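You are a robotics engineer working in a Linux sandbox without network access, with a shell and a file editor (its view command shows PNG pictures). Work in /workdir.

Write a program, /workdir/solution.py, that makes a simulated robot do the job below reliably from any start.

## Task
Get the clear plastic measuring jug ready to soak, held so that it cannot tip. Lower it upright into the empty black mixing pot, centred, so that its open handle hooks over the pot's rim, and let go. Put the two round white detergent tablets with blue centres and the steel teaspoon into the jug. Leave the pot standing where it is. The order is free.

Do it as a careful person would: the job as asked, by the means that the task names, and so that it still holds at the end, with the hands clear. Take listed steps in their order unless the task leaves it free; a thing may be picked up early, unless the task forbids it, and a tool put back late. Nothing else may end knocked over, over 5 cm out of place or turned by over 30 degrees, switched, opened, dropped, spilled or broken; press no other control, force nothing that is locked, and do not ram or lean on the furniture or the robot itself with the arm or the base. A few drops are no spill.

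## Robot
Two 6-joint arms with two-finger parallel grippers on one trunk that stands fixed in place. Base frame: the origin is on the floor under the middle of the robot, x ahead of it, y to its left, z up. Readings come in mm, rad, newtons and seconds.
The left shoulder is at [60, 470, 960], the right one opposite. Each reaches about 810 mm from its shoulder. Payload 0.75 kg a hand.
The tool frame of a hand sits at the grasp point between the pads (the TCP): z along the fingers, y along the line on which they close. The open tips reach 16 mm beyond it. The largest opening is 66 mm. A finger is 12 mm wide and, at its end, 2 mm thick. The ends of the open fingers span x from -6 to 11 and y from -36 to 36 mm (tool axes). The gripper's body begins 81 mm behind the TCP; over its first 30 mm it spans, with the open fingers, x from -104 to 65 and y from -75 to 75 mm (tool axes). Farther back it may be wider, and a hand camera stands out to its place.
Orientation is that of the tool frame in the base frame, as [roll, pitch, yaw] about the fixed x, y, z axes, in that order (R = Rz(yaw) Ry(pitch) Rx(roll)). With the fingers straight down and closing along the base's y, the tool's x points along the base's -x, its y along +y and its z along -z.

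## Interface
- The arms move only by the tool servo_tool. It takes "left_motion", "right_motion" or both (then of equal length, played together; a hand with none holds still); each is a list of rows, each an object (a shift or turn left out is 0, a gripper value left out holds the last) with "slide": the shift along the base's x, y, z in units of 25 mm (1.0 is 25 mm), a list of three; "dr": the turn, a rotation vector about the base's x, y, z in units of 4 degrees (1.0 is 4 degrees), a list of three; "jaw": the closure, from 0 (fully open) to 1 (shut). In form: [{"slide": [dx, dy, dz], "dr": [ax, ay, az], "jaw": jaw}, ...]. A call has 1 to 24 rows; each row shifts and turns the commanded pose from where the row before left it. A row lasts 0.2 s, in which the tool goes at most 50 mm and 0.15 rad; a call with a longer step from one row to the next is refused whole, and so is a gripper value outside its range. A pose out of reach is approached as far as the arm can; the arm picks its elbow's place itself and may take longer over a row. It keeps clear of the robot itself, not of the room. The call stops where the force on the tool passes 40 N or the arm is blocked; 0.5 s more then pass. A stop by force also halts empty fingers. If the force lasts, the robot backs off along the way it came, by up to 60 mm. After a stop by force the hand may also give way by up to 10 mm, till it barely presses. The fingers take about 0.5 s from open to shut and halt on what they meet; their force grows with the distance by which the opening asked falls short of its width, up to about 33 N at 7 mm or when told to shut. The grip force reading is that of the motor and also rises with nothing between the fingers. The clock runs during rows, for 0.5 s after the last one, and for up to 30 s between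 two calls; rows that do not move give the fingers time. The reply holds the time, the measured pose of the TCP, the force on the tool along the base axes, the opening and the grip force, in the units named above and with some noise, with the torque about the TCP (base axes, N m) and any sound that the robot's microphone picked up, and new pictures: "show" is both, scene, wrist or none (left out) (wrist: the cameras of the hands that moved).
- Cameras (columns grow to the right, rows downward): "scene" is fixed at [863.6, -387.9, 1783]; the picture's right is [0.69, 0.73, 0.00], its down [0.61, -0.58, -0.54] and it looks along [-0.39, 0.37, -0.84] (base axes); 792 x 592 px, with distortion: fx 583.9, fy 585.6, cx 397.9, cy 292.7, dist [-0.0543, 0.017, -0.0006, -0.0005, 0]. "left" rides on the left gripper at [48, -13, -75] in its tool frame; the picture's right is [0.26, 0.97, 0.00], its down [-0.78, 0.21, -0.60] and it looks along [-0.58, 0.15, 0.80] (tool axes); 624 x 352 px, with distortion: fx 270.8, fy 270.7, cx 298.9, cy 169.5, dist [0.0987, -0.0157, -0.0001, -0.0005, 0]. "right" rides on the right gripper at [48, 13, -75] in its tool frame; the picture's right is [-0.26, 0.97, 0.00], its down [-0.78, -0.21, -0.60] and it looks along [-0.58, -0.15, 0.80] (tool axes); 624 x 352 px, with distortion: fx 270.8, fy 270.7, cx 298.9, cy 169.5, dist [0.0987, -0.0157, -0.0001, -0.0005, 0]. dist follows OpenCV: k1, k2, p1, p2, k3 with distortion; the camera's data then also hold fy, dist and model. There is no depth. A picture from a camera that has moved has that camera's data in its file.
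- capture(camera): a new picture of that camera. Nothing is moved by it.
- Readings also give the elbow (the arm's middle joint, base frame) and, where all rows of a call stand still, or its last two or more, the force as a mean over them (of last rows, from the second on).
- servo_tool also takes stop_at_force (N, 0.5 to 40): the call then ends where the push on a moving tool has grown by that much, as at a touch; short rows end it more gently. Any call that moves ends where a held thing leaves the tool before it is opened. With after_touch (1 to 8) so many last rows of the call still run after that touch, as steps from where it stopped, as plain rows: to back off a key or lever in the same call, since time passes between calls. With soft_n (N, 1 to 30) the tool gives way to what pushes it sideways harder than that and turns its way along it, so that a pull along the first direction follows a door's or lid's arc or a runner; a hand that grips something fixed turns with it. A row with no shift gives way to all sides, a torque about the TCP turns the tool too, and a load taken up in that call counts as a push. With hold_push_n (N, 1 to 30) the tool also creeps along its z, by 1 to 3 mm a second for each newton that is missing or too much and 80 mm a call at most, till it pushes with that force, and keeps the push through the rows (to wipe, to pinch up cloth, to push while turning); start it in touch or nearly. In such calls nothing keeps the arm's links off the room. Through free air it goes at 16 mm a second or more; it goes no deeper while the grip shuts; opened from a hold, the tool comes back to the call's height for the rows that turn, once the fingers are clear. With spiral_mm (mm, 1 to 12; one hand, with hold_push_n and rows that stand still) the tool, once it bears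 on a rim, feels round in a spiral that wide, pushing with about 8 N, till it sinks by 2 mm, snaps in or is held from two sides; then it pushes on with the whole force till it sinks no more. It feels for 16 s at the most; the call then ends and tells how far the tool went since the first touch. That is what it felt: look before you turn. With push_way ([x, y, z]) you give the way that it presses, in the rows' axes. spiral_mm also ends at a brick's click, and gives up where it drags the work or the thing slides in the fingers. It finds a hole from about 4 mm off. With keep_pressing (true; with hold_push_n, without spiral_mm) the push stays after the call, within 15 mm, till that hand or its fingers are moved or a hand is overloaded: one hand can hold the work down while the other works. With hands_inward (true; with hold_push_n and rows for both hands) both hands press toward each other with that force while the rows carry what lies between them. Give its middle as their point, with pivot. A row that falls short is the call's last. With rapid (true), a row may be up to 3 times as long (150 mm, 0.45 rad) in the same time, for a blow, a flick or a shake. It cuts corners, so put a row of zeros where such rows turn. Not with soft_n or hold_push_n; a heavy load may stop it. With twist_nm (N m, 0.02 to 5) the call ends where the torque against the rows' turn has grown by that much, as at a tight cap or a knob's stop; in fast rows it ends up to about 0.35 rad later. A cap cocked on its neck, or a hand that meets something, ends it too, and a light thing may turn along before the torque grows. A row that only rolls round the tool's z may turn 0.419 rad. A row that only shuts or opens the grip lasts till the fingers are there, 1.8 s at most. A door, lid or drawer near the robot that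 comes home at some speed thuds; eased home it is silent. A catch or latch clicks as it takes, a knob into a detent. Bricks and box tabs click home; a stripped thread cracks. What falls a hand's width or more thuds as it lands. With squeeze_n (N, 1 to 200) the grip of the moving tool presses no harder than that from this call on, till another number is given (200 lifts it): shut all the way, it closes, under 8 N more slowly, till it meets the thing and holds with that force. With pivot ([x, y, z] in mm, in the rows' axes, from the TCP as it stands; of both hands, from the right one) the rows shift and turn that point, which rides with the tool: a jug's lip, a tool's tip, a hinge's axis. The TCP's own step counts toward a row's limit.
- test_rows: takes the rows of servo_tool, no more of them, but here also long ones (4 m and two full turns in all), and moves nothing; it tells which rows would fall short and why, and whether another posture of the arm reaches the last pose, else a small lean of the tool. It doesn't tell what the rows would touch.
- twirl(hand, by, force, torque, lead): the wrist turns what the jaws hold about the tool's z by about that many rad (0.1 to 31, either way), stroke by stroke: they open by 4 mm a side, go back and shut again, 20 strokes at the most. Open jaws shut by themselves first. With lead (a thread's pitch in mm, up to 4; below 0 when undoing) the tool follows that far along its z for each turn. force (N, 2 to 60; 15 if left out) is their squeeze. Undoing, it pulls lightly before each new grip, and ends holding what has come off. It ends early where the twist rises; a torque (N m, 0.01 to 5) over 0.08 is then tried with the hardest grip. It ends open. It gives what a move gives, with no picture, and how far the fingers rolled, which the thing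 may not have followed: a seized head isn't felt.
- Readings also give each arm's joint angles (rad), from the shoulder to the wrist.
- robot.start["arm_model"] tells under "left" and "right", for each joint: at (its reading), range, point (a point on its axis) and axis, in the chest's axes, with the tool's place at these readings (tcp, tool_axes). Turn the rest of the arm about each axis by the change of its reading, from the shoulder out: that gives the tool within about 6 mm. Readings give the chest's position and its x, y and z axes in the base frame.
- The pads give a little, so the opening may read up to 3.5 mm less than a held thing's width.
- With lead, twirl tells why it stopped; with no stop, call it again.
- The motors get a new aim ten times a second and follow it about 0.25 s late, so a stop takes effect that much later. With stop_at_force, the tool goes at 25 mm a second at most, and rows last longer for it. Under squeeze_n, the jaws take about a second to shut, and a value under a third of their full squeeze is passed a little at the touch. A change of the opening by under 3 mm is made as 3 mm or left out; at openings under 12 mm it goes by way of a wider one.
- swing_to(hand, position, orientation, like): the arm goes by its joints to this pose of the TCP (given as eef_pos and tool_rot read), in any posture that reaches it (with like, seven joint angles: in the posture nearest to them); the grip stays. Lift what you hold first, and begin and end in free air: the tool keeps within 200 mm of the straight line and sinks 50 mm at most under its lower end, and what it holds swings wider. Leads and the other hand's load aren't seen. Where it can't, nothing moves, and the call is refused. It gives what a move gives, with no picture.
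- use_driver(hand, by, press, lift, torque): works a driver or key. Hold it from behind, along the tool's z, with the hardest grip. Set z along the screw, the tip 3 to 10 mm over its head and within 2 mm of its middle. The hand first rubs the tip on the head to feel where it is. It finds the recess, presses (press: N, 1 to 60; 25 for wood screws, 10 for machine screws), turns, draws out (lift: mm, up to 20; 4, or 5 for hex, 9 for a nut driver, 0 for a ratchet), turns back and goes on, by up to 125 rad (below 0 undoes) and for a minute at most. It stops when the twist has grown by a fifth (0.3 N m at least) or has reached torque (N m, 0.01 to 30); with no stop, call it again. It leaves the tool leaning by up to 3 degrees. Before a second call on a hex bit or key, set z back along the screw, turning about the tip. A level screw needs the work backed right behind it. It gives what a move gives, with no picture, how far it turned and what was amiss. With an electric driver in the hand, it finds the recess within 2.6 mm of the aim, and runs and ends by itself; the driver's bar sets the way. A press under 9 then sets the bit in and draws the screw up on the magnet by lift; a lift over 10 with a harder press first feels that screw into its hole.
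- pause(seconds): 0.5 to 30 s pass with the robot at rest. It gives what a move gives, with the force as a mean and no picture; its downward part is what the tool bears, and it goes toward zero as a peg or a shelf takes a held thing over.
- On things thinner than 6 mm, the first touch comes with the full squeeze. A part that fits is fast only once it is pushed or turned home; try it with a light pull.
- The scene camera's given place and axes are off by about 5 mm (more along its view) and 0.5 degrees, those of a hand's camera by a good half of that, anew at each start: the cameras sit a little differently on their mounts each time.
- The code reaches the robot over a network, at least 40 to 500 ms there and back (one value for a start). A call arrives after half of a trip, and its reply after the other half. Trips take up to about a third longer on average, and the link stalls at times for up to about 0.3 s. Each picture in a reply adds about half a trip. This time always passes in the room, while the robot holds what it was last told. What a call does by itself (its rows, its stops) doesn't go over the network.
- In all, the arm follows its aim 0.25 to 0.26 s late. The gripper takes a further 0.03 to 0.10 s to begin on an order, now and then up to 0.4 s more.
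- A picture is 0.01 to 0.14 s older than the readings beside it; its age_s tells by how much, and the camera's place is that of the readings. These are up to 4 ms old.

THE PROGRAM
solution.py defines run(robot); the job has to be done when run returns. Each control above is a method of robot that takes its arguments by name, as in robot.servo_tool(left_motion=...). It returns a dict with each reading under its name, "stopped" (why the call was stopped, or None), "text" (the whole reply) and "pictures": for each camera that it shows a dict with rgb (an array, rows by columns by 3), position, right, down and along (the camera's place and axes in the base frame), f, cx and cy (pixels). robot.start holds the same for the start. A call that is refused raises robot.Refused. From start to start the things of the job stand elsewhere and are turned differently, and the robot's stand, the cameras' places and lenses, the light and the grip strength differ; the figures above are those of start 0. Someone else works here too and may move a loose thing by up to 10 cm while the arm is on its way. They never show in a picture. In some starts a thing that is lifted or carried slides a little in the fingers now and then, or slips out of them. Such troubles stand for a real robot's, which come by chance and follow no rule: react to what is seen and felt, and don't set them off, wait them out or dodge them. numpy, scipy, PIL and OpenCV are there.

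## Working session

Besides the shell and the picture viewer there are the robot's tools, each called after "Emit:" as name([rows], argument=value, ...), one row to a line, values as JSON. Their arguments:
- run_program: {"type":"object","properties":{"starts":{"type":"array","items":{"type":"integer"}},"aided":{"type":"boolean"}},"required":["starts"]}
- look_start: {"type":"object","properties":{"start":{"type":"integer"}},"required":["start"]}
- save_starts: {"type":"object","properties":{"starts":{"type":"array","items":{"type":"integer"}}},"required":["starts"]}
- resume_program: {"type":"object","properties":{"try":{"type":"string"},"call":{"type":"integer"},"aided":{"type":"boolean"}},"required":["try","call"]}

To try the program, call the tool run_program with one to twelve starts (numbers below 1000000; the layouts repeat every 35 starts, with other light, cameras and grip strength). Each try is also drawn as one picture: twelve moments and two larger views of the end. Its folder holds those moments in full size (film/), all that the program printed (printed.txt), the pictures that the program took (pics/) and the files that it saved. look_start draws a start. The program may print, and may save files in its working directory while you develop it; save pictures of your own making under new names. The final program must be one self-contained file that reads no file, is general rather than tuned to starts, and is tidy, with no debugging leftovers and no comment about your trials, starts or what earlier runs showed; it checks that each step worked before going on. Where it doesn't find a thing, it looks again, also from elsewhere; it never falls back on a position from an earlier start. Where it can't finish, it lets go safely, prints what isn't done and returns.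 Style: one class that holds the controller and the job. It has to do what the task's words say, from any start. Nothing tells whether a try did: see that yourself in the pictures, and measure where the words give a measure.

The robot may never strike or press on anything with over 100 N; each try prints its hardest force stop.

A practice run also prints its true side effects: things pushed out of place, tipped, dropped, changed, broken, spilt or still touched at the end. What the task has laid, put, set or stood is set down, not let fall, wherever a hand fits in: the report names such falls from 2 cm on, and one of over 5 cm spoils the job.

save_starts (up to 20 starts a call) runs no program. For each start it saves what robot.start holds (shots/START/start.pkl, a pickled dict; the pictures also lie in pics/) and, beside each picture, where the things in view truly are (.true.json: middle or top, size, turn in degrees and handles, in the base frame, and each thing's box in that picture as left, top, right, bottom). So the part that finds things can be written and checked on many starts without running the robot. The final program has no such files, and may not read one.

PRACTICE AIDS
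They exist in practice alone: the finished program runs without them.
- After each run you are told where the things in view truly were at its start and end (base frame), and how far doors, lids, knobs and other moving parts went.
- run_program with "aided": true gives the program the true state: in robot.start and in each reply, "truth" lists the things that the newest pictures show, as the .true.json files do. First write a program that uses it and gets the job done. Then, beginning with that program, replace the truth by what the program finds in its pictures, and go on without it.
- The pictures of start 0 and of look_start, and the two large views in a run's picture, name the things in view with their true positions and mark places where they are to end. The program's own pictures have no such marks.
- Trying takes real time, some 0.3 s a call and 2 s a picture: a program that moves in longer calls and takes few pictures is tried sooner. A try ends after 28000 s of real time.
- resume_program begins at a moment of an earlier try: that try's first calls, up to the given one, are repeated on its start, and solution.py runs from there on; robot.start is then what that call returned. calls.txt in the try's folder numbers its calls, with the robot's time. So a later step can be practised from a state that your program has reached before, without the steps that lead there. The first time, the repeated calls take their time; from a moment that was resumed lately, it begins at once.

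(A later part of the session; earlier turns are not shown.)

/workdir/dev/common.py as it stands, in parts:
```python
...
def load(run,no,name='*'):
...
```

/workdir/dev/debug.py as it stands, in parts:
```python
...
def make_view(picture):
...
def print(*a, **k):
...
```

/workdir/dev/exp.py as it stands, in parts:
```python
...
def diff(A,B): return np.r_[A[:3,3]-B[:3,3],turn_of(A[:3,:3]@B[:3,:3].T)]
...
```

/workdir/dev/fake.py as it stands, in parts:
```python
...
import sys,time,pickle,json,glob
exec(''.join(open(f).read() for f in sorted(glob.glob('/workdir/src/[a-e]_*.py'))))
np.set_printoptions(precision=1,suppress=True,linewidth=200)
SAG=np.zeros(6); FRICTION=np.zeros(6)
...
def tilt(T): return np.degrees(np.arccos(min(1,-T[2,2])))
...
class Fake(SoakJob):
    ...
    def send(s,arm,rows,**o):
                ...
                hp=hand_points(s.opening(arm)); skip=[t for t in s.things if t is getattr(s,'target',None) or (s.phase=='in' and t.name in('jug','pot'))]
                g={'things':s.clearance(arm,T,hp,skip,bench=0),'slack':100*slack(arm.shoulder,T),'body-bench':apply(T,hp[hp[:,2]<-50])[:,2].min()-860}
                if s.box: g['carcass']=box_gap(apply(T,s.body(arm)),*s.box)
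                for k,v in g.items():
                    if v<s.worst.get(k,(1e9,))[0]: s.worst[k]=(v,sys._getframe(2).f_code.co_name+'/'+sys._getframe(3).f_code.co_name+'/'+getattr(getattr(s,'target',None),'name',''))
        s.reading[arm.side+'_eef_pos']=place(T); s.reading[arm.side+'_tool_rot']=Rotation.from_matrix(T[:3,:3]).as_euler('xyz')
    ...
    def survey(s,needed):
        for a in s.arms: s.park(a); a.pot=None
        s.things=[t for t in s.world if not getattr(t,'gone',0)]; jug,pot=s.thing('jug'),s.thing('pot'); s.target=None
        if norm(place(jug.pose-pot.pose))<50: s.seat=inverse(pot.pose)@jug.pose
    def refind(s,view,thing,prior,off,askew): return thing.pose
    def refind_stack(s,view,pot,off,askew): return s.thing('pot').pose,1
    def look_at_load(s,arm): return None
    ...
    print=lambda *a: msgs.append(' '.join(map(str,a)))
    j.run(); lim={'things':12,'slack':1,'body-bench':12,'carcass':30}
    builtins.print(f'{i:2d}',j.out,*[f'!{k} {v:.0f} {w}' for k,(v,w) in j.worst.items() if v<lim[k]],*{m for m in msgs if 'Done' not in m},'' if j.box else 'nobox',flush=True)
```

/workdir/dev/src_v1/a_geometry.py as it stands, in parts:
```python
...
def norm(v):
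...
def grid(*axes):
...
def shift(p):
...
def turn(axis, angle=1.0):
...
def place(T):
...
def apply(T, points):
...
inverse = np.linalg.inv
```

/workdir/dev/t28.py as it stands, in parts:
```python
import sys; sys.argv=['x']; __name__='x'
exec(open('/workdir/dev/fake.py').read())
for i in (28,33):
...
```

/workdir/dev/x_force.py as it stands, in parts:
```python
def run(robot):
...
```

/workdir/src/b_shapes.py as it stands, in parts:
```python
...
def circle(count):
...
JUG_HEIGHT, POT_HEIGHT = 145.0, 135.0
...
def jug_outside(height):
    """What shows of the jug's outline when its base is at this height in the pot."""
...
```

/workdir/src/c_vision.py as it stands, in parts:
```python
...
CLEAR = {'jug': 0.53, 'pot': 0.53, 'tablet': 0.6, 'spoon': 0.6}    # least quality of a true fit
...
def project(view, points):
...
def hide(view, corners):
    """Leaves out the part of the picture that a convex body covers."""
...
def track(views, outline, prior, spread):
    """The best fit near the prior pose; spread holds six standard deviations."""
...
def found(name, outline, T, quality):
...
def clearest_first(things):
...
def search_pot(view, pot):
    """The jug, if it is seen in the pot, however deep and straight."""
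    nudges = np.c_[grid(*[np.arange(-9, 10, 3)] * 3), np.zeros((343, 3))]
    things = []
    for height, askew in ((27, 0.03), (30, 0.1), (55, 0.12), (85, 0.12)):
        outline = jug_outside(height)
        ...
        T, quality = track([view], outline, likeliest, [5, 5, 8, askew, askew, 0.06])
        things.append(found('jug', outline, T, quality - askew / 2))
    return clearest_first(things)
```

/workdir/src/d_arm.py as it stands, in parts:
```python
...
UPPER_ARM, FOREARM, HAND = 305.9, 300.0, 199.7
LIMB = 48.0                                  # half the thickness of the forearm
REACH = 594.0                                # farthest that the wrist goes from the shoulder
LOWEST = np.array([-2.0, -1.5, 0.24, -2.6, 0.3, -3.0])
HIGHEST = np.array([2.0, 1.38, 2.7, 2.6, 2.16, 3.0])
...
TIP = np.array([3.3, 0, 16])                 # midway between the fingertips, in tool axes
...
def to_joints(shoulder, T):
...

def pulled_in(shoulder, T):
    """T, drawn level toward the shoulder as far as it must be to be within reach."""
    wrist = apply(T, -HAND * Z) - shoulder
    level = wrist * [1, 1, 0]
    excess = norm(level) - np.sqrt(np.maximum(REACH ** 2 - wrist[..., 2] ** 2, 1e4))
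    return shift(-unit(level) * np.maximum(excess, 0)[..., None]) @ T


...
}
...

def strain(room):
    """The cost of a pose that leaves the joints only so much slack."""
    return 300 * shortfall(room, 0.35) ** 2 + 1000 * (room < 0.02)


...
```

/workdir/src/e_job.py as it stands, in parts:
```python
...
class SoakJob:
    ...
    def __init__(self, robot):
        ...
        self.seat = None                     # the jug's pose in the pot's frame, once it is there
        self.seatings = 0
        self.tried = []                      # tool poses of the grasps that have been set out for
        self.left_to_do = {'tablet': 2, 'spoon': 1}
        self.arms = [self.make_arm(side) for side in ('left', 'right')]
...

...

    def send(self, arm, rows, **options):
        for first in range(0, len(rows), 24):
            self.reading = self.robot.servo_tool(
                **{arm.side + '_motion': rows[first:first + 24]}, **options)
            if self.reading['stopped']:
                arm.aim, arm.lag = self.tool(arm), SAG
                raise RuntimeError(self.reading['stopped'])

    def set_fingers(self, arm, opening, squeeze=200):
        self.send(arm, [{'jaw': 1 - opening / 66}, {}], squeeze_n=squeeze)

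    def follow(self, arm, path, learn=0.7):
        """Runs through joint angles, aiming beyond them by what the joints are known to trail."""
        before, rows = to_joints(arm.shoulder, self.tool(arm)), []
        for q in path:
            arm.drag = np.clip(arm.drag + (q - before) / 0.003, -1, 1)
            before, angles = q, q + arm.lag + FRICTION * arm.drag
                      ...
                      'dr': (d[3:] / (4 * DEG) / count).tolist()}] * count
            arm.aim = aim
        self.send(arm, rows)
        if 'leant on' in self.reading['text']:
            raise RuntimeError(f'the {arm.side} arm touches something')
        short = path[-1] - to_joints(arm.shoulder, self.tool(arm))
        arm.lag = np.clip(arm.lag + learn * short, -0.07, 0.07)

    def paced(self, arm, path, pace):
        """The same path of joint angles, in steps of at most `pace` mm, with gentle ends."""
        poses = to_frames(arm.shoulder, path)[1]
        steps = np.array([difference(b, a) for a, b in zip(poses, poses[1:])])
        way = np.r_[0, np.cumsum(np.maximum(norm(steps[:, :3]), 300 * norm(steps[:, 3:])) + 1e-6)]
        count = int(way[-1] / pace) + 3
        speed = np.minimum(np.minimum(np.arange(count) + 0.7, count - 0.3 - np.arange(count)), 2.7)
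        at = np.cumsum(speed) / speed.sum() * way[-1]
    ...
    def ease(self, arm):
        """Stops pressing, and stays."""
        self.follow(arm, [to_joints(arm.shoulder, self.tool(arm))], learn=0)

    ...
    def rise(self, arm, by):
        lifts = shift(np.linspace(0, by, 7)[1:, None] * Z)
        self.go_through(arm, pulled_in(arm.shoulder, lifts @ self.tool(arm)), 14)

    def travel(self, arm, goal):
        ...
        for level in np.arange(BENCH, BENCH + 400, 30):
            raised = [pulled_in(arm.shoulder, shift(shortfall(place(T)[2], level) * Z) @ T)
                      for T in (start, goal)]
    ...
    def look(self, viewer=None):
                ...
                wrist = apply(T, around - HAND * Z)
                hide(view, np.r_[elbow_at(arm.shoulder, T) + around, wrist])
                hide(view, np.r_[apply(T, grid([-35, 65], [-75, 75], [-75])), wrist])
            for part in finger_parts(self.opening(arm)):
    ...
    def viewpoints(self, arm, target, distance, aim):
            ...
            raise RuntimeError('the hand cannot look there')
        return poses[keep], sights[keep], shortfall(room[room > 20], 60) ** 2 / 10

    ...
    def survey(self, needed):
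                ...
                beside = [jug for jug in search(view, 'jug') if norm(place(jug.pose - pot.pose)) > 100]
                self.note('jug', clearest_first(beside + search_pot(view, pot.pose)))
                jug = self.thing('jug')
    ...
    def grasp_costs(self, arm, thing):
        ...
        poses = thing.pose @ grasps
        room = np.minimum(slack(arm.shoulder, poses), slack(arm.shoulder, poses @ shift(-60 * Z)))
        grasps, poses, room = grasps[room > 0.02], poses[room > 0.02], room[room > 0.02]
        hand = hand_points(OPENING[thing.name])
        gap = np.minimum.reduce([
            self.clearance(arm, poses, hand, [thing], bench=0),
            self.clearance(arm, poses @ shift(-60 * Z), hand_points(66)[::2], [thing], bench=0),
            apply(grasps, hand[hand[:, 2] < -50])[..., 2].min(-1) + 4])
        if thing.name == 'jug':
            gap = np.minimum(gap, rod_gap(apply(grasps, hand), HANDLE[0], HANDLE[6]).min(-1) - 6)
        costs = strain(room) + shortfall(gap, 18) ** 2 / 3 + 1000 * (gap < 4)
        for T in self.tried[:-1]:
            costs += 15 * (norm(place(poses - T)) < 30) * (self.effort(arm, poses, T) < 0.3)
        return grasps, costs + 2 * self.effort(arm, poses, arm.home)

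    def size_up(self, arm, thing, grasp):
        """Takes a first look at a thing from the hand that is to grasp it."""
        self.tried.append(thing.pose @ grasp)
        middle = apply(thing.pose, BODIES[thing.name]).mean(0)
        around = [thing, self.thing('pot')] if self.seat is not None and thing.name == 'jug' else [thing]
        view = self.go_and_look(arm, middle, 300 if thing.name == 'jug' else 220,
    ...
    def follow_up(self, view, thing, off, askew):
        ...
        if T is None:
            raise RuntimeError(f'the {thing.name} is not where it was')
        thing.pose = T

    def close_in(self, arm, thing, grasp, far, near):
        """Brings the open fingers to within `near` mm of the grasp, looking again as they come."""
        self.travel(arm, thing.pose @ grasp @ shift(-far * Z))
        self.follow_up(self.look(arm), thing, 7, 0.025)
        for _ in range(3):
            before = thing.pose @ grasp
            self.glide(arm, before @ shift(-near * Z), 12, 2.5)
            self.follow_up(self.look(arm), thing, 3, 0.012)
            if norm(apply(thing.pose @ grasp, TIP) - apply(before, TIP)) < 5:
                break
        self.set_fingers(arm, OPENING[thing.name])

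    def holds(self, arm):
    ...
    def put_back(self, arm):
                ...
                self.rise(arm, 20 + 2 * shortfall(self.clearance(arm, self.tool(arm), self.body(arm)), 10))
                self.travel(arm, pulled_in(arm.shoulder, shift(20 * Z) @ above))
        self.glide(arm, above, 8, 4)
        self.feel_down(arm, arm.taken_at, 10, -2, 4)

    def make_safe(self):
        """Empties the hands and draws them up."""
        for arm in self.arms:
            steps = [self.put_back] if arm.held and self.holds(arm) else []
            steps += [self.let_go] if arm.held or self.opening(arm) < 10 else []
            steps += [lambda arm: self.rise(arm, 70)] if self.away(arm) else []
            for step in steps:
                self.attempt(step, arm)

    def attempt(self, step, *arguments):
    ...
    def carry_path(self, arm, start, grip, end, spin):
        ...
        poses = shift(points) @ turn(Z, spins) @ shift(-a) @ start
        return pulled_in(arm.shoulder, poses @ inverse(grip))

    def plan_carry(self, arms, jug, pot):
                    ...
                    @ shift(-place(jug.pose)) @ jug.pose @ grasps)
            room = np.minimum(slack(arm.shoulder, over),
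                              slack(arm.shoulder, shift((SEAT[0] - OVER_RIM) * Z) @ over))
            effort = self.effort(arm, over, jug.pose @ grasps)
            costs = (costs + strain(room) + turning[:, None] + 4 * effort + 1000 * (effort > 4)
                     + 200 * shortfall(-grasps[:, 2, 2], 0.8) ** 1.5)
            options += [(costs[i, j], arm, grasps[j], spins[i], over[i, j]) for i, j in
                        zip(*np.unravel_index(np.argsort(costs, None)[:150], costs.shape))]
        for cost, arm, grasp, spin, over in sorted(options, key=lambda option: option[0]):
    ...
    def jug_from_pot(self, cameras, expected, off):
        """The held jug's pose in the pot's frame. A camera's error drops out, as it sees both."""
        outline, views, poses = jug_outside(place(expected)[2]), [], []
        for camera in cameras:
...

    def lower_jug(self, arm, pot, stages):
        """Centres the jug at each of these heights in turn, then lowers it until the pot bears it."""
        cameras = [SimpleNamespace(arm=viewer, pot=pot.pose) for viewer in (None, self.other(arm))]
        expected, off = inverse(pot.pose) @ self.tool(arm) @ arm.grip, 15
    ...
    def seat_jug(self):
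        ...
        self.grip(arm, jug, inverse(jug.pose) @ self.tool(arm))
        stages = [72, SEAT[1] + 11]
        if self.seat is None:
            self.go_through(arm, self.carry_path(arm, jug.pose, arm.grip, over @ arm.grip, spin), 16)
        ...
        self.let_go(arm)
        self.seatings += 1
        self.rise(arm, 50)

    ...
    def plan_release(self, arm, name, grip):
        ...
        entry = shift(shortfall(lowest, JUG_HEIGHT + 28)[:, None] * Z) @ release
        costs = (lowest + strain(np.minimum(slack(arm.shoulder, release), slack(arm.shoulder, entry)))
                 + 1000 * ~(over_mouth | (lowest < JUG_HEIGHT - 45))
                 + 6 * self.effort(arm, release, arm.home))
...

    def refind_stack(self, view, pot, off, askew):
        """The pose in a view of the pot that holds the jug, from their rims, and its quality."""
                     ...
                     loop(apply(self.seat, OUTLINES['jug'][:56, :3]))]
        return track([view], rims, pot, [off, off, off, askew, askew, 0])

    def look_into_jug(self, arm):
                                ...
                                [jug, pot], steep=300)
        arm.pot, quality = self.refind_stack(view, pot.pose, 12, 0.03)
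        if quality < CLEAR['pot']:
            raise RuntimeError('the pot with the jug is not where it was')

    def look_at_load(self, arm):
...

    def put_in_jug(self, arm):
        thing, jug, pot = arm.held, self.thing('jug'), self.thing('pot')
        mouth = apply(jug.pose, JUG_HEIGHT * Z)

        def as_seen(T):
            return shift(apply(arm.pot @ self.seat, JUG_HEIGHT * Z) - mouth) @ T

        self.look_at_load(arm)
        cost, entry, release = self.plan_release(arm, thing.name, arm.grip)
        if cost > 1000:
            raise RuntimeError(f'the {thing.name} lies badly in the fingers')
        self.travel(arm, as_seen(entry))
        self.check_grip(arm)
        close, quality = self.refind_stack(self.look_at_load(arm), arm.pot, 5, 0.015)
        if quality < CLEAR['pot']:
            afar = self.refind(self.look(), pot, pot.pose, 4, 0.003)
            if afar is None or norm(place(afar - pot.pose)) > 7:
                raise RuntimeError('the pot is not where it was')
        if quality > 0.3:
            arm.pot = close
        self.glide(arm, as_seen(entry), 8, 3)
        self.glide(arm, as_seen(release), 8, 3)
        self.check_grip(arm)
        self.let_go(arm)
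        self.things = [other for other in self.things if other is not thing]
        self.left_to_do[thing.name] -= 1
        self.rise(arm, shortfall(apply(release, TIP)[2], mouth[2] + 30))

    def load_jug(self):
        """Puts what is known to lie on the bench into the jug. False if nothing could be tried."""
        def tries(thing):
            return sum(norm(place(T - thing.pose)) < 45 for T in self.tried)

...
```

```bash
cd /workdir; python3 - <<'E'
def sub(p,old,new,n=1):
    s=open(p).read(); assert s.count(old)>=1,(p,old); assert n==0 or s.count(old)==n,(s.count(old),old); open(p,'w').write(s.replace(old,new))
A,V,J='src/d_arm.py','src/c_vision.py','src/e_job.py'
sub(A,"REACH = 594.0                                # farthest that the wrist goes from the shoulder",
      "REACH = 572.0                                # how far the wrist goes from the shoulder with ease\nSTRAIGHT = 0.85                              # with the elbow bent less, friction reads as a high force")
sub(A,'''def pulled_in(shoulder, T):
    """T, drawn level toward the shoulder as far as it must be to be within reach."""
    wrist = apply(T, -HAND * Z) - shoulder
    level = wrist * [1, 1, 0]
    excess = norm(level) - np.sqrt(np.maximum(REACH ** 2 - wrist[..., 2] ** 2, 1e4))
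''','''def pulled_in(shoulder, T, *like):
    """T, drawn level toward the shoulder till it is in easy reach, or in as easy as `like` is."""
    reach = max([REACH] + [norm(apply(other, -HAND * Z) - shoulder) + 3 for other in like])
    wrist = apply(T, -HAND * Z) - shoulder
    level = wrist * [1, 1, 0]
    excess = norm(level) - np.sqrt(np.maximum(min(reach, 600) ** 2 - wrist[..., 2] ** 2, 1e4))
''')
sub(A,'''def strain(room):
    """The cost of a pose that leaves the joints only so much slack."""
    return 300 * shortfall(room, 0.35) ** 2 + 1000 * (room < 0.02)
''','''def strain(shoulder, *poses):
    """The cost of taking all these poses; 1000 or more if one is out of reach."""
    q = np.array([to_joints(shoulder, T) for T in poses])
    room, bend = np.minimum(q - LOWEST, HIGHEST - q).min((0, -1)), q[..., 2].min(0)
    return (300 * shortfall(room, 0.35) ** 2 + 1000 * (room < 0.02)
            + 300 * shortfall(bend, STRAIGHT) ** 2 + 500 * shortfall(bend, 0.58))
''')
# follow with resumption
sub(J,'''    def send(self, arm, rows, **options):
        for first in range(0, len(rows), 24):
            self.reading = self.robot.servo_tool(
                **{arm.side + '_motion': rows[first:first + 24]}, **options)
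            if self.reading['stopped']:
                arm.aim, arm.lag = self.tool(arm), SAG
                raise RuntimeError(self.reading['stopped'])

    def set_fingers(self, arm, opening, squeeze=200):
        self.send(arm, [{'jaw': 1 - opening / 66}, {}], squeeze_n=squeeze)

    def follow(self, arm, path, learn=0.7):
        """Runs through joint angles, aiming beyond them by what the joints are known to trail."""
        before, rows = to_joints(arm.shoulder, self.tool(arm)), []
        for q in path:
''','''    def joints(self, arm):
        return to_joints(arm.shoulder, self.tool(arm))

    def send(self, arm, rows, **options):
        """Plays the rows. Tells why they were stopped, if they were."""
        for first in range(0, len(rows), 24):
            self.reading = self.robot.servo_tool(
                **{arm.side + '_motion': rows[first:first + 24]}, **options)
            if self.reading['stopped']:
                arm.aim, arm.lag = self.tool(arm), SAG
                return self.reading['stopped']
        return None

    def set_fingers(self, arm, opening, squeeze=200):
        stopped = self.send(arm, [{'jaw': 1 - opening / 66}, {}], squeeze_n=squeeze)
        if stopped:
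            raise RuntimeError(stopped)

    def rows_along(self, arm, path):
        """Rows through joint angles, aimed beyond them by what the joints are known to trail."""
        before, rows = self.joints(arm), []
        for q in path:
''')
sub(J,'''            arm.aim = aim
        self.send(arm, rows)
        if 'leant on' in self.reading['text']:
            raise RuntimeError(f'the {arm.side} arm touches something')
        short = path[-1] - to_joints(arm.shoulder, self.tool(arm))
        arm.lag = np.clip(arm.lag + learn * short, -0.07, 0.07)
''','''            arm.aim = aim
        return rows

    def follow(self, arm, path, learn=0.7):
        """Runs through joint angles. It goes on after a stop that a straight arm accounts for."""
        for _ in range(6):
            stopped = self.send(arm, self.rows_along(arm, path))
            if not stopped or 'force' not in stopped or self.joints(arm)[2] > STRAIGHT:
                break
            path = path[norm(path - self.joints(arm)).argmin():]
        if stopped or 'leant on' in self.reading['text']:
            raise RuntimeError(stopped or f'the {arm.side} arm touches something')
        arm.lag = np.clip(arm.lag + learn * (path[-1] - self.joints(arm)), -0.07, 0.07)
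''')
sub(J,'''        way = np.r_[0, np.cumsum(np.maximum(norm(steps[:, :3]), 300 * norm(steps[:, 3:])) + 1e-6)]
''','''        lengths = [norm(steps[:, :3]), 300 * norm(steps[:, 3:]), 120 * norm(np.diff(path, axis=0))]
        way = np.r_[0, np.cumsum(np.max(lengths, 0) + 1e-6)]
''')
sub(J,"self.follow(arm, [to_joints(arm.shoulder, self.tool(arm))], learn=0)","self.follow(arm, [self.joints(arm)], learn=0)")
sub(J,"self.go_through(arm, pulled_in(arm.shoulder, lifts @ self.tool(arm)), 14)","self.go_through(arm, pulled_in(arm.shoulder, lifts @ self.tool(arm), self.tool(arm)), 14)")
sub(J,"raised = [pulled_in(arm.shoulder, shift(shortfall(place(T)[2], level) * Z) @ T)","raised = [pulled_in(arm.shoulder, shift(shortfall(place(T)[2], level) * Z) @ T, T)")
sub(J,"self.travel(arm, pulled_in(arm.shoulder, shift(20 * Z) @ above))","self.travel(arm, pulled_in(arm.shoulder, shift(20 * Z) @ above, above))")
sub(J,"return pulled_in(arm.shoulder, poses @ inverse(grip))","return pulled_in(arm.shoulder, poses @ inverse(grip), *poses[[0, -1]] @ inverse(grip))")
sub(J,"return poses[keep], sights[keep], shortfall(room[room > 20], 60) ** 2 / 10",
      "costs = shortfall(room[room > 20], 60) ** 2 / 10 + strain(arm.shoulder, poses[keep]) / 2\n        return poses[keep], sights[keep], costs")
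sub(J,'''        room = np.minimum(slack(arm.shoulder, poses), slack(arm.shoulder, poses @ shift(-60 * Z)))
        grasps, poses, room = grasps[room > 0.02], poses[room > 0.02], room[room > 0.02]
''','''        costs = strain(arm.shoulder, poses, poses @ shift(-60 * Z))
        grasps, poses, costs = grasps[costs < 1000], poses[costs < 1000], costs[costs < 1000]
''')
sub(J,'''        costs = strain(room) + shortfall(gap, 18) ** 2 / 3 + 1000 * (gap < 4)
        for T in self.tried[:-1]:
''','''        costs += shortfall(gap, 18) ** 2 / 3 + 1000 * (gap < 4)
        for T in self.tried:
''')
sub(J,"return grasps, costs + 2 * self.effort(arm, poses, arm.home)","return grasps, costs + 2 * self.effort(arm, poses, self.tool(arm))")
sub(J,"        self.tried.append(thing.pose @ grasp)\n        middle","        self.visits.append(place(thing.pose))\n        middle")
sub(J,"        self.travel(arm, thing.pose @ grasp @ shift(-far * Z))\n","        self.tried.append(thing.pose @ grasp)\n        self.travel(arm, thing.pose @ grasp @ shift(-far * Z))\n")
sub(J,"        self.tried = []                      # tool poses of the grasps that have been set out for\n",
      "        self.visits = []                     # places to which a hand has gone for a thing\n        self.tried = []                      # tool poses of the grasps that have been tried\n")
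sub(J,"return sum(norm(place(T - thing.pose)) < 45 for T in self.tried)","return sum(norm(visit - place(thing.pose)) < 30 for visit in self.visits)")
sub(J,'''            room = np.minimum(slack(arm.shoulder, over),
                              slack(arm.shoulder, shift((SEAT[0] - OVER_RIM) * Z) @ over))
            effort = self.effort(arm, over, jug.pose @ grasps)
            costs = (costs + strain(room) + turning[:, None] + 4 * effort + 1000 * (effort > 4)
                     + 200 * shortfall(-grasps[:, 2, 2], 0.8) ** 1.5)
''','''            effort = self.effort(arm, over, jug.pose @ grasps)
            costs = (costs + turning[:, None] + 4 * effort + 1000 * (effort > 4)
                     + strain(arm.shoulder, shift(20 * Z) @ over, shift(-POT_HEIGHT * Z) @ over)
                     + 120 * shortfall(-grasps[:, 2, 2], 0.8) ** 1.5)
''')
sub(J,"costs = (lowest + strain(np.minimum(slack(arm.shoulder, release), slack(arm.shoulder, entry)))\n","costs = (lowest + strain(arm.shoulder, release, entry)\n")
# joint tracking
s=open(J).read(); a=s.index("        outline, views, poses = jug_outside"); b=s.index("    def lower_jug")
s=s[:a]+'''        views = []
        for camera in cameras:
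            view = self.look(camera.arm)
            pot = self.refind(view, self.thing('pot'), camera.pot, off,
                              0.003 + 0.003 * off * bool(camera.arm))
            if pot is not None:
                camera.pot, to_pot = pot, inverse(pot)
                view.eye, view.axes = apply(to_pot, view.eye), to_pot[:3, :3] @ view.axes
                views.append(view)
        if not views:
            raise RuntimeError('the pot is not where it was')
        near, wide = (track(views, jug_outside(place(expected)[2]), expected,
                            [s, s, s, 0.005 * s, 0.005 * s, 0.06]) for s in (off, 16))
        pose, quality = near if near[1] > wide[1] - 0.04 else wide
        if quality < CLEAR['jug'] - 0.11:
            raise RuntimeError('the jug is not seen over the pot')
        return pose

'''+s[b:]
open(J,'w').write(s)
# search in the pot
sub(V,'''    nudges = np.c_[grid(*[np.arange(-9, 10, 3)] * 3), np.zeros((343, 3))]
    things = []
''','''    rims = [project(view, apply(pot, radius * circle(40) + POT_HEIGHT * Z)) for radius in (71, 78)]
    free = cv2.polylines(view.free.copy(), np.int32(np.rint(rims)), True, 0, 3)
    view = SimpleNamespace(**{**vars(view), 'free': free, 'contrast': view.contrast * free})
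    nudges = np.c_[grid(*[np.arange(-9, 10, 3)] * 3), np.zeros((343, 3))]
    things = []
''')
sub(V,'''        things.append(found('jug', outline, T, quality - askew / 2))
''','''        base = place(inverse(pot) @ T)
        if norm(base[:2]) < 22 and base[2] > 14:
            things.append(found('jug', outline, T, quality - askew / 2))
''')
sub(J,"self.note('jug', clearest_first(beside + search_pot(view, pot.pose)))",
      "inside = search_pot(view, pot.pose) if self.lowerings else []\n                self.note('jug', clearest_first(beside + inside))")
sub(J,"        self.seatings = 0\n","        self.lowerings = 0                   # how often the jug has been taken to the pot\n")
sub(J,"        self.seatings += 1\n","")
sub(J,"        stages = [72, SEAT[1] + 11]\n","        self.lowerings += 1\n        stages = [72, SEAT[1] + 11]\n")
sub(J,"self.seatings","self.lowerings")
sub(J,'''            steps = [self.put_back] if arm.held and self.holds(arm) else []
            steps += [self.let_go] if arm.held or self.opening(arm) < 10 else []
            steps += [lambda arm: self.rise(arm, 70)] if self.away(arm) else []
            for step in steps:
                self.attempt(step, arm)
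''','''            for _ in range(3):
                if arm.held and self.holds(arm):
                    self.attempt(self.put_back, arm)
            if arm.held or self.opening(arm) < 10:
                self.attempt(self.let_go, arm)
            if self.away(arm):
                self.attempt(self.rise, arm, 70)
''')
sub(J,"        self.feel_down(arm, arm.taken_at, 10, -2, 4)\n","        self.feel_down(arm, arm.taken_at, 10, -2, 4)\n        self.let_go(arm)\n")
E
python3 - <<'E'
s=open('/workdir/dev/fake.py').read()
s=s.replace("'slack':100*slack(arm.shoulder,T),","'slack':100*slack(arm.shoulder,T),'bend':100*to_joints(arm.shoulder,T)[2],").replace("lim={'things':12,","lim={'bend':62,'things':12,").replace("'slack':1,","'slack':-1,")
open('/workdir/dev/fake.py','w').write(s)
E
export OMP_NUM_THREADS=1; (python3 dev/fake.py 0 18 > /tmp/f1.txt &  python3 dev/fake.py 18 35 > /tmp/f2.txt; wait); cat /tmp/f1.txt /tmp/f2.txt
```

```text
 0 | jug l t39 | tab r t12 low115 | tab r t39 low107 | spo r t35 c0 low62  !bend 59 travel/park/ 
 1 | jug l t51 | tab r t12 low110 | tab r t24 low109 | spo r t46 c12 low48  !bend 61 travel/put_in_jug/spoon !body-bench 12 go_through/glide/spoon 
 2 | jug l t36 | tab r t0 low112 | tab r t39 low108 | spo r t35 c0 low68  !bend 50 travel/park/ 
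 3 | jug l t42 | tab r t9 low114 | tab r t39 low107 | spo r t44 c21 low67  !bend 47 travel/park/ !body-bench 10 go_through/glide/spoon 
 4 | jug l t39 | tab r t27 low126 | tab r t39 low130 | spo r t41 c12 low75  
 5 | jug r t48 | tab r t3 low105 | tab r t33 low99 | spo r t43 c39 low69  !things -5 go_through/glide/jug !bend 60 go_through/seat_jug/jug 
 6 | jug l t36 | tab r t15 low123 | tab r t42 low131 | spo r t46 c12 low76  !bend 59 travel/park/ !body-bench 12 go_through/glide/spoon 
 7 | jug l t57 | tab r t21 low109 | tab r t42 low115 | spo r t40 c0 low61  !body-bench 8 go_through/glide/spoon 
 8 | jug l t54 | tab r t6 low111 | tab r t45 low113 | spo r t43 c42 low80  !bend 44 travel/park/ !body-bench 12 go_through/glide/spoon 
 9 | jug l t48 | tab r t33 low109 | tab r t42 low115 | spo r t35 c0 low62  !things 10 travel/close_in/tablet !bend 49 travel/park/ 
10 | jug l t57 | tab r t6 low120 | tab r t39 low117 | spo r t46 c9 low76  !bend 43 travel/park/ 
11 | jug r t51 | tab r t21 low100 | tab r t33 low99 | spo r t46 c12 low48  !things 6 go_through/glide/jug !bend 54 go_through/seat_jug/jug !body-bench 12 go_through/glide/spoon 
12 | jug l t36 | tab l t42 low95 | tab l t51 low92 | spo r t36 c27 low140  !things 9 go_through/glide/tablet !bend 48 travel/put_in_jug/spoon !body-bench 6 go_through/glide/tablet 
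13 | jug l t57 | tab r t6 low106 | tab r t33 low101 | spo r t35 c0 low47  !bend 58 travel/park/ 
14 | jug l t36 | tab r t21 low108 | tab r t42 low114 | spo r t32 c12 low63  
15 | jug l t54 | tab r t18 low118 | tab r t42 low125 | spo r t35 c6 low68  !things 3 travel/close_in/spoon !bend 46 travel/park/ 
16 | jug l t36 | tab r t9 low114 | tab r t48 low118 | spo r t34 c24 low73  !things 11 go_through/glide/tablet !bend 61 travel/put_in_jug/spoon 
17 | jug l t45 | tab r t33 low108 | tab r t42 low120 | spo r t45 c6 low62  !bend 47 travel/park/ 
18 | jug l t57 | tab r t9 low110 | tab r t27 low102 | spo r t46 c9 low56  !bend 61 travel/park/ 
19 | jug l t57 | tab r t48 low113 | tab r t42 low115 | spo r t32 c21 low65  !things 9 go_through/glide/tablet !bend 61 travel/park/ 
20 | jug l t45 | tab r t21 low108 | tab r t39 low116 | spo r t45 c0 low69  !things 9 travel/close_in/spoon !bend 40 travel/park/ 
21 | jug l t39 | tab r t15 low121 | tab r t42 low125 | spo r t43 c36 low73  !bend 53 travel/park/ !body-bench 11 go_through/glide/spoon 
22 | jug l t57 | tab r t48 low112 | tab r t33 low119 | spo r t43 c18 low66  !things 5 go_through/glide/tablet !bend 28 travel/put_in_jug/tablet 
23 | jug l t57 | tab r t15 low115 | tab r t45 low119 | spo r t45 c0 low60  !things 3 travel/close_in/tablet 
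24 | jug l t54 | tab r t21 low108 | tab r t39 low116 | spo r t33 c15 low61  
25 | jug l t39 | tab r t6 low118 | tab r t42 low125 | spo r t35 c3 low63  !bend 40 travel/park/ 
26 | jug l t51 | tab r t3 low108 | tab r t33 low111 | spo r t28 c12 low66  
27 | jug l t57 | tab r t33 low99 | tab r t33 low99 | spo r t30 c0 low50  !bend 42 travel/park/ 
28 | jug l t57 | tab r t24 low113 | tab r t42 low120 | spo r t29 c15 low70  !bend 57 travel/park/ 
29 | jug l t39 | tab r t12 low109 | tab r t42 low114 | spo r t41 c33 low73  !bend 58 travel/park/ 
30 | jug l t42 | tab r t6 low120 | tab r t42 low131 | spo r t44 c42 low81  !bend 59 travel/put_in_jug/spoon 
31 | jug l t48 | tab r t33 low109 | tab r t39 low122 | spo r t30 c3 low65  
32 | jug r t48 | tab r t12 low104 | tab r t33 low101 | spo r t30 c0 low55  !things -3 go_through/glide/jug !bend 57 go_through/seat_jug/jug 
33 | jug l t57 | tab r t48 low129 | tab r t42 low131 | spo r t35 c3 low68  !things 10 go_through/glide/tablet !bend 54 travel/park/ 
34 | jug l t36 | tab r t3 low113 | tab r t42 low114 | spo r t30 c18 low66  
```

```bash
cd /workdir; export OMP_NUM_THREADS=1; cat > dev/t5.py <<'E'
import sys; A=sys.argv[1:]; sys.argv=['x']; __name__='x'
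exec(open('/workdir/dev/fake.py').read())
class F(Fake):
    def glide(s,arm,goal,p,w):
        super().glide(arm,goal,p,w); T=s.tool(arm); hp=hand_points(s.opening(arm)); fore=np.linspace(elbow_at(arm.shoulder,T),apply(T,-HAND*Z),9)
        g=lambda P,t: min(drum_gap(P,apply(t.pose,x*X),r,h).min() for x,r,h in DRUMS[t.name])
        print(sys._getframe(1).f_code.co_name,arm.side,place(T).round(),'bend %.2f'%s.joints(arm)[2],*[f'{t.name}:{g(apply(T,hp),t):.0f}/{g(fore,t)-LIMB:.0f}' for t in s.things if t.name in('pot','jug')],'other %.0f'%s.arm_gap(s.other(arm),s.tool(s.other(arm)),apply(T,hp)).min())
for i in A:
    j=F(int(i)); j.survey({}); j.seat_jug()
E
python3 dev/t5.py 5 32
```

```text
close_in right [ 453.   75. 1020.] bend 0.77 pot:2/111 jug:6/137 other 62
seat_jug right [ 462.   96. 1000.] bend 0.63 pot:5/91 jug:-15/109 other 77
lower_jug right [ 362. -100. 1144.] bend 1.36 pot:137/245 jug:196/357 other 82
lower_jug right [ 362. -100. 1108.] bend 1.48 pot:101/211 jug:174/334 other 66
lower_jug right [ 362. -100. 1072.] bend 1.58 pot:65/177 jug:156/313 other 54
lower_jug right [ 362. -100. 1044.] bend 1.65 pot:37/151 jug:147/298 other 50
lower_jug right [ 362. -100. 1037.] bend 1.67 pot:30/144 jug:146/294 other 50
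feel_down right [ 362. -100. 1027.] bend 1.69 pot:20/135 jug:144/290 other 50
close_in right [ 411.   99. 1020.] bend 0.73 pot:2/111 jug:6/138 other 57
seat_jug right [ 416.  121. 1000.] bend 0.60 pot:5/91 jug:-15/110 other 72
lower_jug right [ 362.  -86. 1144.] bend 1.30 pot:137/245 jug:193/360 other 69
lower_jug right [ 362.  -86. 1108.] bend 1.42 pot:101/211 jug:170/336 other 55
lower_jug right [ 362.  -86. 1072.] bend 1.53 pot:65/177 jug:152/315 other 49
lower_jug right [ 362.  -86. 1044.] bend 1.60 pot:37/151 jug:143/301 other 49
lower_jug right [ 362.  -86. 1037.] bend 1.61 pot:30/144 jug:141/297 other 50
feel_down right [ 362.  -86. 1027.] bend 1.64 pot:20/135 jug:140/293 other 52
```

```bash
cd /workdir; cat > dev/ed.py <<'E'
def sub(p,old,new,n=1):
    s=open(p).read(); assert s.count(old)>=1,(p,old); assert n==0 or s.count(old)==n,(s.count(old),old); open(p,'w').write(s.replace(old,new))
def between(p,a,b,new):
    s=open(p).read(); i=s.index(a); j=s.index(b,i+1); open(p,'w').write(s[:i]+new+s[j:])
G,H,V,A,J=['/workdir/src/'+n for n in('a_geometry.py','b_shapes.py','c_vision.py','d_arm.py','e_job.py')]
E
python3 - <<'E'
exec(open('/workdir/dev/ed.py').read())
sub(J,"""                     + strain(arm.shoulder, shift(20 * Z) @ over, shift(-POT_HEIGHT * Z) @ over)
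""","""                     + strain(arm.shoulder, over, shift(-POT_HEIGHT * Z) @ over)
                     + 300 * shortfall(slack(arm.shoulder, shift(20 * Z) @ over), 0.15)
""")
sub(J,"costs += shortfall(gap, 18) ** 2 / 3 + 1000 * (gap < 4)","costs += shortfall(gap, 18) ** 2 / 3 + 25 * shortfall(gap, 10) + 1000 * (gap < 3)")
sub(J,"""            self.clearance(arm, poses @ shift(-60 * Z), hand_points(66)[::2], [thing], bench=0),
""","""            *(self.clearance(arm, poses @ shift(-back * Z), hand_points(66)[::2], [thing], bench=0) + 3
              for back in (28, 60)),
""")
sub(J,"""            raise RuntimeError(f'the {thing.name} is not where it was')
        thing.pose = T
""","""            raise RuntimeError(f'the {thing.name} is not where it was')
        self.realign(thing, T)

    def realign(self, thing, T):
        \"\"\"Takes T as the thing's pose. All else shifts with it, as the error is the viewer's.\"\"\"
        top = DRUMS[thing.name][0][2] * Z
        error = shift(apply(T, top) - apply(thing.pose, top))
        for other in self.things:
            other.pose = T if other is thing else error @ other.pose
        if thing.name == 'pot' and self.seat is not None:
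            self.thing('jug').pose = T @ self.seat
""")
between(J,"    def put_in_jug(self, arm):","    def load_jug",'''    def put_in_jug(self, arm):
        thing, jug, pot = arm.held, self.thing('jug'), self.thing('pot')
        self.look_at_load(arm)
        self.realign(pot, arm.pot)
        mouth = apply(jug.pose, JUG_HEIGHT * Z)
        cost, entry, release = self.plan_release(arm, thing.name, arm.grip)
        if cost > 1000:
            raise RuntimeError(f'the {thing.name} lies badly in the fingers')
        self.travel(arm, entry)
        self.check_grip(arm)
        T, quality = self.refind_stack(self.look_at_load(arm), 5, 0.015)
        if quality < CLEAR['pot']:
            afar = self.refind(self.look(), pot, self.pot_afar, 4, 0.003)
            if afar is None or norm(place(afar - self.pot_afar)) > 7:
                raise RuntimeError('the pot is not where it was')
        if quality > 0.3:
            self.realign(pot, T)
        error = shift(apply(jug.pose, JUG_HEIGHT * Z) - mouth)
        self.glide(arm, error @ entry, 8, 3)
        self.glide(arm, error @ release, 8, 3)
        self.check_grip(arm)
        self.let_go(arm)
        self.things = [other for other in self.things if other is not thing]
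        self.left_to_do[thing.name] -= 1
        self.rise(arm, shortfall(apply(release, TIP)[2], mouth[2] + 30))

''')
sub(J,"def refind_stack(self, view, pot, off, askew):","def refind_stack(self, view, off, askew):")
sub(J,"return track([view], rims, pot, [off, off, off, askew, askew, 0])","return track([view], rims, self.thing('pot').pose, [off, off, off, askew, askew, 0])")
sub(J,"""        arm.pot, quality = self.refind_stack(view, pot.pose, 12, 0.03)
        if quality < CLEAR['pot']:
            raise RuntimeError('the pot with the jug is not where it was')
""","""        arm.pot, quality = self.refind_stack(view, 12, 0.03)
        if quality < CLEAR['pot']:
            raise RuntimeError('the pot with the jug is not where it was')
        self.realign(pot, arm.pot)
""")
sub(J,"""            if pot:
                hide(view""","""            if pot:
                self.pot_afar = pot.pose
                hide(view""")
sub(J,"        self.lowerings = 0 ","        self.pot_afar = None                 # the pot's pose as the scene camera sees it\n        self.lowerings = 0 ")
sub(J,"cameras = [SimpleNamespace(arm=viewer, pot=pot.pose) for viewer in (None, self.other(arm))]","cameras = [SimpleNamespace(arm=viewer, pot=self.pot_afar) for viewer in (None, self.other(arm))]")
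sub('/workdir/dev/fake.py',"def refind_stack(s,view,pot,off,askew)","def refind_stack(s,view,off,askew)")
sub('/workdir/dev/fake.py',"s.target=None\n","s.target=None; s.pot_afar=pot.pose\n")
sub('/workdir/dev/fake.py',"if v<s.worst","if sys._getframe(3).f_code.co_name!='park' and v<s.worst")
E
export OMP_NUM_THREADS=1; (python3 dev/fake.py 0 18 > /tmp/f1.txt &  python3 dev/fake.py 18 35 > /tmp/f2.txt; wait); cat /tmp/f1.txt /tmp/f2.txt | sed 's/go_through\///g'
```

```text
 0 | jug l t36 | tab r t12 low115 | tab r t39 low107 | spo r t35 c0 low62  
 1 | jug l t48 | tab r t12 low110 | tab r t24 low109 | spo r t46 c12 low48  !bend 61 travel/put_in_jug/spoon !body-bench 12 glide/spoon 
 2 | jug l t36 | tab r t0 low112 | tab r t39 low108 | spo r t35 c0 low68  
 3 | jug l t39 | tab r t9 low114 | tab r t39 low107 | spo r t44 c21 low67  !bend 61 travel/put_in_jug/spoon !body-bench 10 glide/spoon 
 4 | jug l t36 | tab r t27 low126 | tab r t39 low130 | spo r t41 c12 low75  
 5 | jug r t48 | tab r t3 low105 | tab r t33 low99 | spo r t43 c39 low69  !things -5 glide/jug !bend 60 seat_jug/jug 
 6 | jug l t36 | tab r t15 low123 | tab r t42 low131 | spo r t46 c12 low76  !body-bench 12 glide/spoon 
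 7 | jug l t51 | tab r t21 low109 | tab r t42 low115 | spo r t40 c0 low61  !body-bench 8 glide/spoon 
 8 | jug l t48 | tab r t6 low111 | tab r t45 low113 | spo r t43 c42 low80  !bend 57 travel/put_in_jug/spoon !body-bench 12 glide/spoon 
 9 | jug l t45 | tab r t33 low109 | tab r t42 low115 | spo r t35 c0 low62  !things 10 travel/close_in/tablet 
10 | jug l t54 | tab r t6 low120 | tab r t39 low117 | spo r t46 c9 low76  
11 | jug r t51 | tab r t21 low100 | tab r t33 low99 | spo r t46 c12 low48  !things 6 glide/jug !bend 54 seat_jug/jug !body-bench 12 glide/spoon 
12 | jug l t24 | tab r t39 low151 | tab l t51 low92 | spo r t36 c27 low140  !bend 48 travel/put_in_jug/spoon !body-bench 8 glide/spoon 
13 | jug l t54 | tab r t6 low106 | tab r t33 low101 | spo r t35 c0 low47  
14 | jug l t36 | tab r t21 low108 | tab r t42 low114 | spo r t32 c12 low63  
15 | jug l t51 | tab r t18 low118 | tab r t42 low125 | spo r t35 c3 low68  !things 4 travel/close_in/spoon 
16 | jug l t36 | tab r t9 low114 | tab r t48 low118 | spo r t34 c24 low73  !things 11 glide/tablet !bend 61 travel/put_in_jug/spoon 
17 | jug l t42 | tab r t33 low108 | tab r t42 low120 | spo r t45 c6 low62  
18 | jug l t57 | tab r t9 low110 | tab r t27 low102 | spo r t46 c9 low56  
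19 | jug l t54 | tab r t48 low113 | tab r t42 low115 | spo r t32 c21 low65  !things 9 glide/tablet 
20 | jug l t42 | tab r t21 low108 | tab r t39 low116 | spo r t45 c3 low68  !things 5 travel/close_in/spoon 
21 | jug l t36 | tab r t15 low121 | tab r t42 low125 | spo r t43 c36 low73  !bend 61 travel/put_in_jug/spoon !body-bench 11 glide/spoon 
22 | jug l t57 | tab r t36 low105 | tab r t33 low104 | spo r t43 c18 low66  !things 4 glide/tablet !bend 45 travel/put_in_jug/tablet 
23 | jug l t57 | tab r t15 low115 | tab r t45 low119 | spo r t45 c0 low60  !things 3 travel/close_in/tablet 
24 | jug l t51 | tab r t21 low108 | tab r t39 low116 | spo r t33 c15 low61  
25 | jug l t36 | tab r t6 low118 | tab r t42 low125 | spo r t35 c3 low63  
26 | jug l t48 | tab r t3 low108 | tab r t33 low111 | spo r t26 c9 low66  
27 | jug l t57 | tab r t33 low99 | tab r t33 low99 | spo r t30 c0 low50  
28 | jug l t54 | tab r t24 low113 | tab r t42 low120 | spo r t29 c15 low70  
29 | jug l t36 | tab r t12 low109 | tab r t42 low114 | spo r t41 c33 low73  
30 | jug l t39 | tab r t6 low120 | tab r t42 low131 | spo r t44 c42 low81  !bend 59 travel/put_in_jug/spoon 
31 | jug l t45 | tab r t33 low109 | tab r t39 low122 | spo r t30 c3 low65  
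32 | jug l t57 | tab r t12 low104 | tab r t33 low101 | spo r t35 c3 low53  !things 9 travel/close_in/spoon !bend 55 seat_jug/jug 
33 | jug l t57 | tab r t36 low116 | tab r t42 low131 | spo r t35 c3 low68  !things 4 rise/tablet !bend 44 travel/put_in_jug/tablet 
34 | jug l t36 | tab r t3 low113 | tab r t42 low114 | spo r t30 c18 low66  
```

```bash
cd /workdir; export OMP_NUM_THREADS=1; cat > dev/t5.py <<'E'
import sys; A=sys.argv[1:]; sys.argv=['x']; __name__='x'
exec(open('/workdir/dev/fake.py').read())
class F(Fake):
    def close_in(s,arm,thing,grasp,far,near):
        out=[]
        for back,op in ((0,OPENING[thing.name]),(near,66),(45,66),(far,66)):
            T=thing.pose@grasp@shift(-back*Z); hp=hand_points(op); best=(99,)
            for t in s.things:
                if t is thing: continue
                for x,r,h in DRUMS[t.name]:
                    g=drum_gap(apply(T,hp),apply(t.pose,x*X),r,h)
                    if g.min()<best[0]: best=(g.min(),t.name,x,hp[g.argmin()].round())
            out.append(best)
        if min(o[0] for o in out)<12: print(A_i,thing.name,arm.side,'cam','top' if grasp[2,0]>0 else 'beneath','tilt %.0f'%tilt(grasp),'bend %.2f'%to_joints(arm.shoulder,thing.pose@grasp)[2],*[f'| {o[0]:.0f} {o[1]}{o[2]} {o[3]}' for o in out])
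        super().close_in(arm,thing,grasp,far,near)
for A_i in A:
    j=F(int(A_i)); j.run()
E
python3 dev/t5.py 5 11 15 20 22 23 33 | grep -v Done
```

```text
5 jug right cam top tilt 48 bend 0.63 | 5 pot0 [-104.    0. -115.] | 2 pot0 [-104.    0.  -81.] | 11 pot0 [-104.  -25.  -81.] | 31 pot0 [-104.  -25.  -81.]
11 jug right cam top tilt 51 bend 0.58 | 13 pot0 [-104.   75. -115.] | 13 pot0 [-104.   50.  -81.] | 6 pot0 [-104.   50.  -81.] | 22 pot0 [-104.    0.  -81.]
15 spoon right cam top tilt 35 bend 0.98 | 38 pot0 [-104.  -75. -115.] | 23 pot0 [-104.  -75. -115.] | 13 pot0 [-104.  -75. -115.] | 4 pot0 [-104.  -75. -115.]
20 spoon right cam beneath tilt 45 bend 1.25 | 26 pot0 [  65.   75. -115.] | 15 pot0 [  65.   75. -115.] | 10 pot0 [  65.   75. -115.] | 6 pot0 [  65.   75. -115.]
22 tablet right cam top tilt 36 bend 0.53 | 4 pot0 [ 65. -75. -81.] | 13 tablet0 [-4. 39.  8.] | 23 tablet0 [-1. 36. 16.] | 35 tablet0 [-1. 33. 16.]
33 tablet right cam top tilt 36 bend 0.53 | 6 jug82 [ 65. -75. -81.] | 16 jug82 [ 65. -75. -81.] | 25 jug82 [ 65. -75. -81.] | 33 jug82 [ 65. -75. -81.]
```

```bash
cd /workdir; cat > dev/thand.py <<'E'
exec(open('/workdir/dev/common.py').read())
tiles=[]
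for i,side in ((19,'left'),(33,'left'),(33,'right'),(19,'right'),(3,'left'),(7,'left')):
    st=pickle.load(open(f'shots/{i}/start.pkl','rb')); v=make_view(st['pictures']['scene']); rgb=np.asarray(st['pictures']['scene']['rgb'])
    r,p,y=st[side+'_tool_rot']; T=shift(st[side+'_eef_pos'])@turn(Z,y)@turn(Y,p)@turn(X,r)
    k=3; im=cv2.resize((255*(rgb[...,::-1]/255.)**0.5).astype(np.uint8),None,fx=k,fy=k,interpolation=cv2.INTER_CUBIC)
    def line(a,b,c): 
        u=project(v,apply(T,np.array([a,b],float)))*k+k/2; cv2.line(im,tuple(np.int32(u[0])),tuple(np.int32(u[1])),c,1,cv2.LINE_AA)
    for z,c in((-81,(0,255,0)),(-111,(0,200,255))):
        q=[[-104,-75,z],[65,-75,z],[65,75,z],[-104,75,z]]
        for a,b in zip(q,q[1:]+q[:1]): line(a,b,c)
    line([0,0,0],[30,0,0],(0,0,255)); line([0,0,16],[0,0,-200],(255,0,0))
    c=np.int32(project(v,apply(T,[-15,0,-90]))*k); im=np.pad(im,((400,400),(400,400),(0,0)))
    tiles.append(im[c[1]+400-260:c[1]+400+260,c[0]+400-260:c[0]+400+260])
cv2.imwrite('/tmp/t.png',np.vstack([np.hstack(tiles[:3]),np.hstack(tiles[3:])]))
E
python3 dev/thand.py
```

```text
(no output)
```

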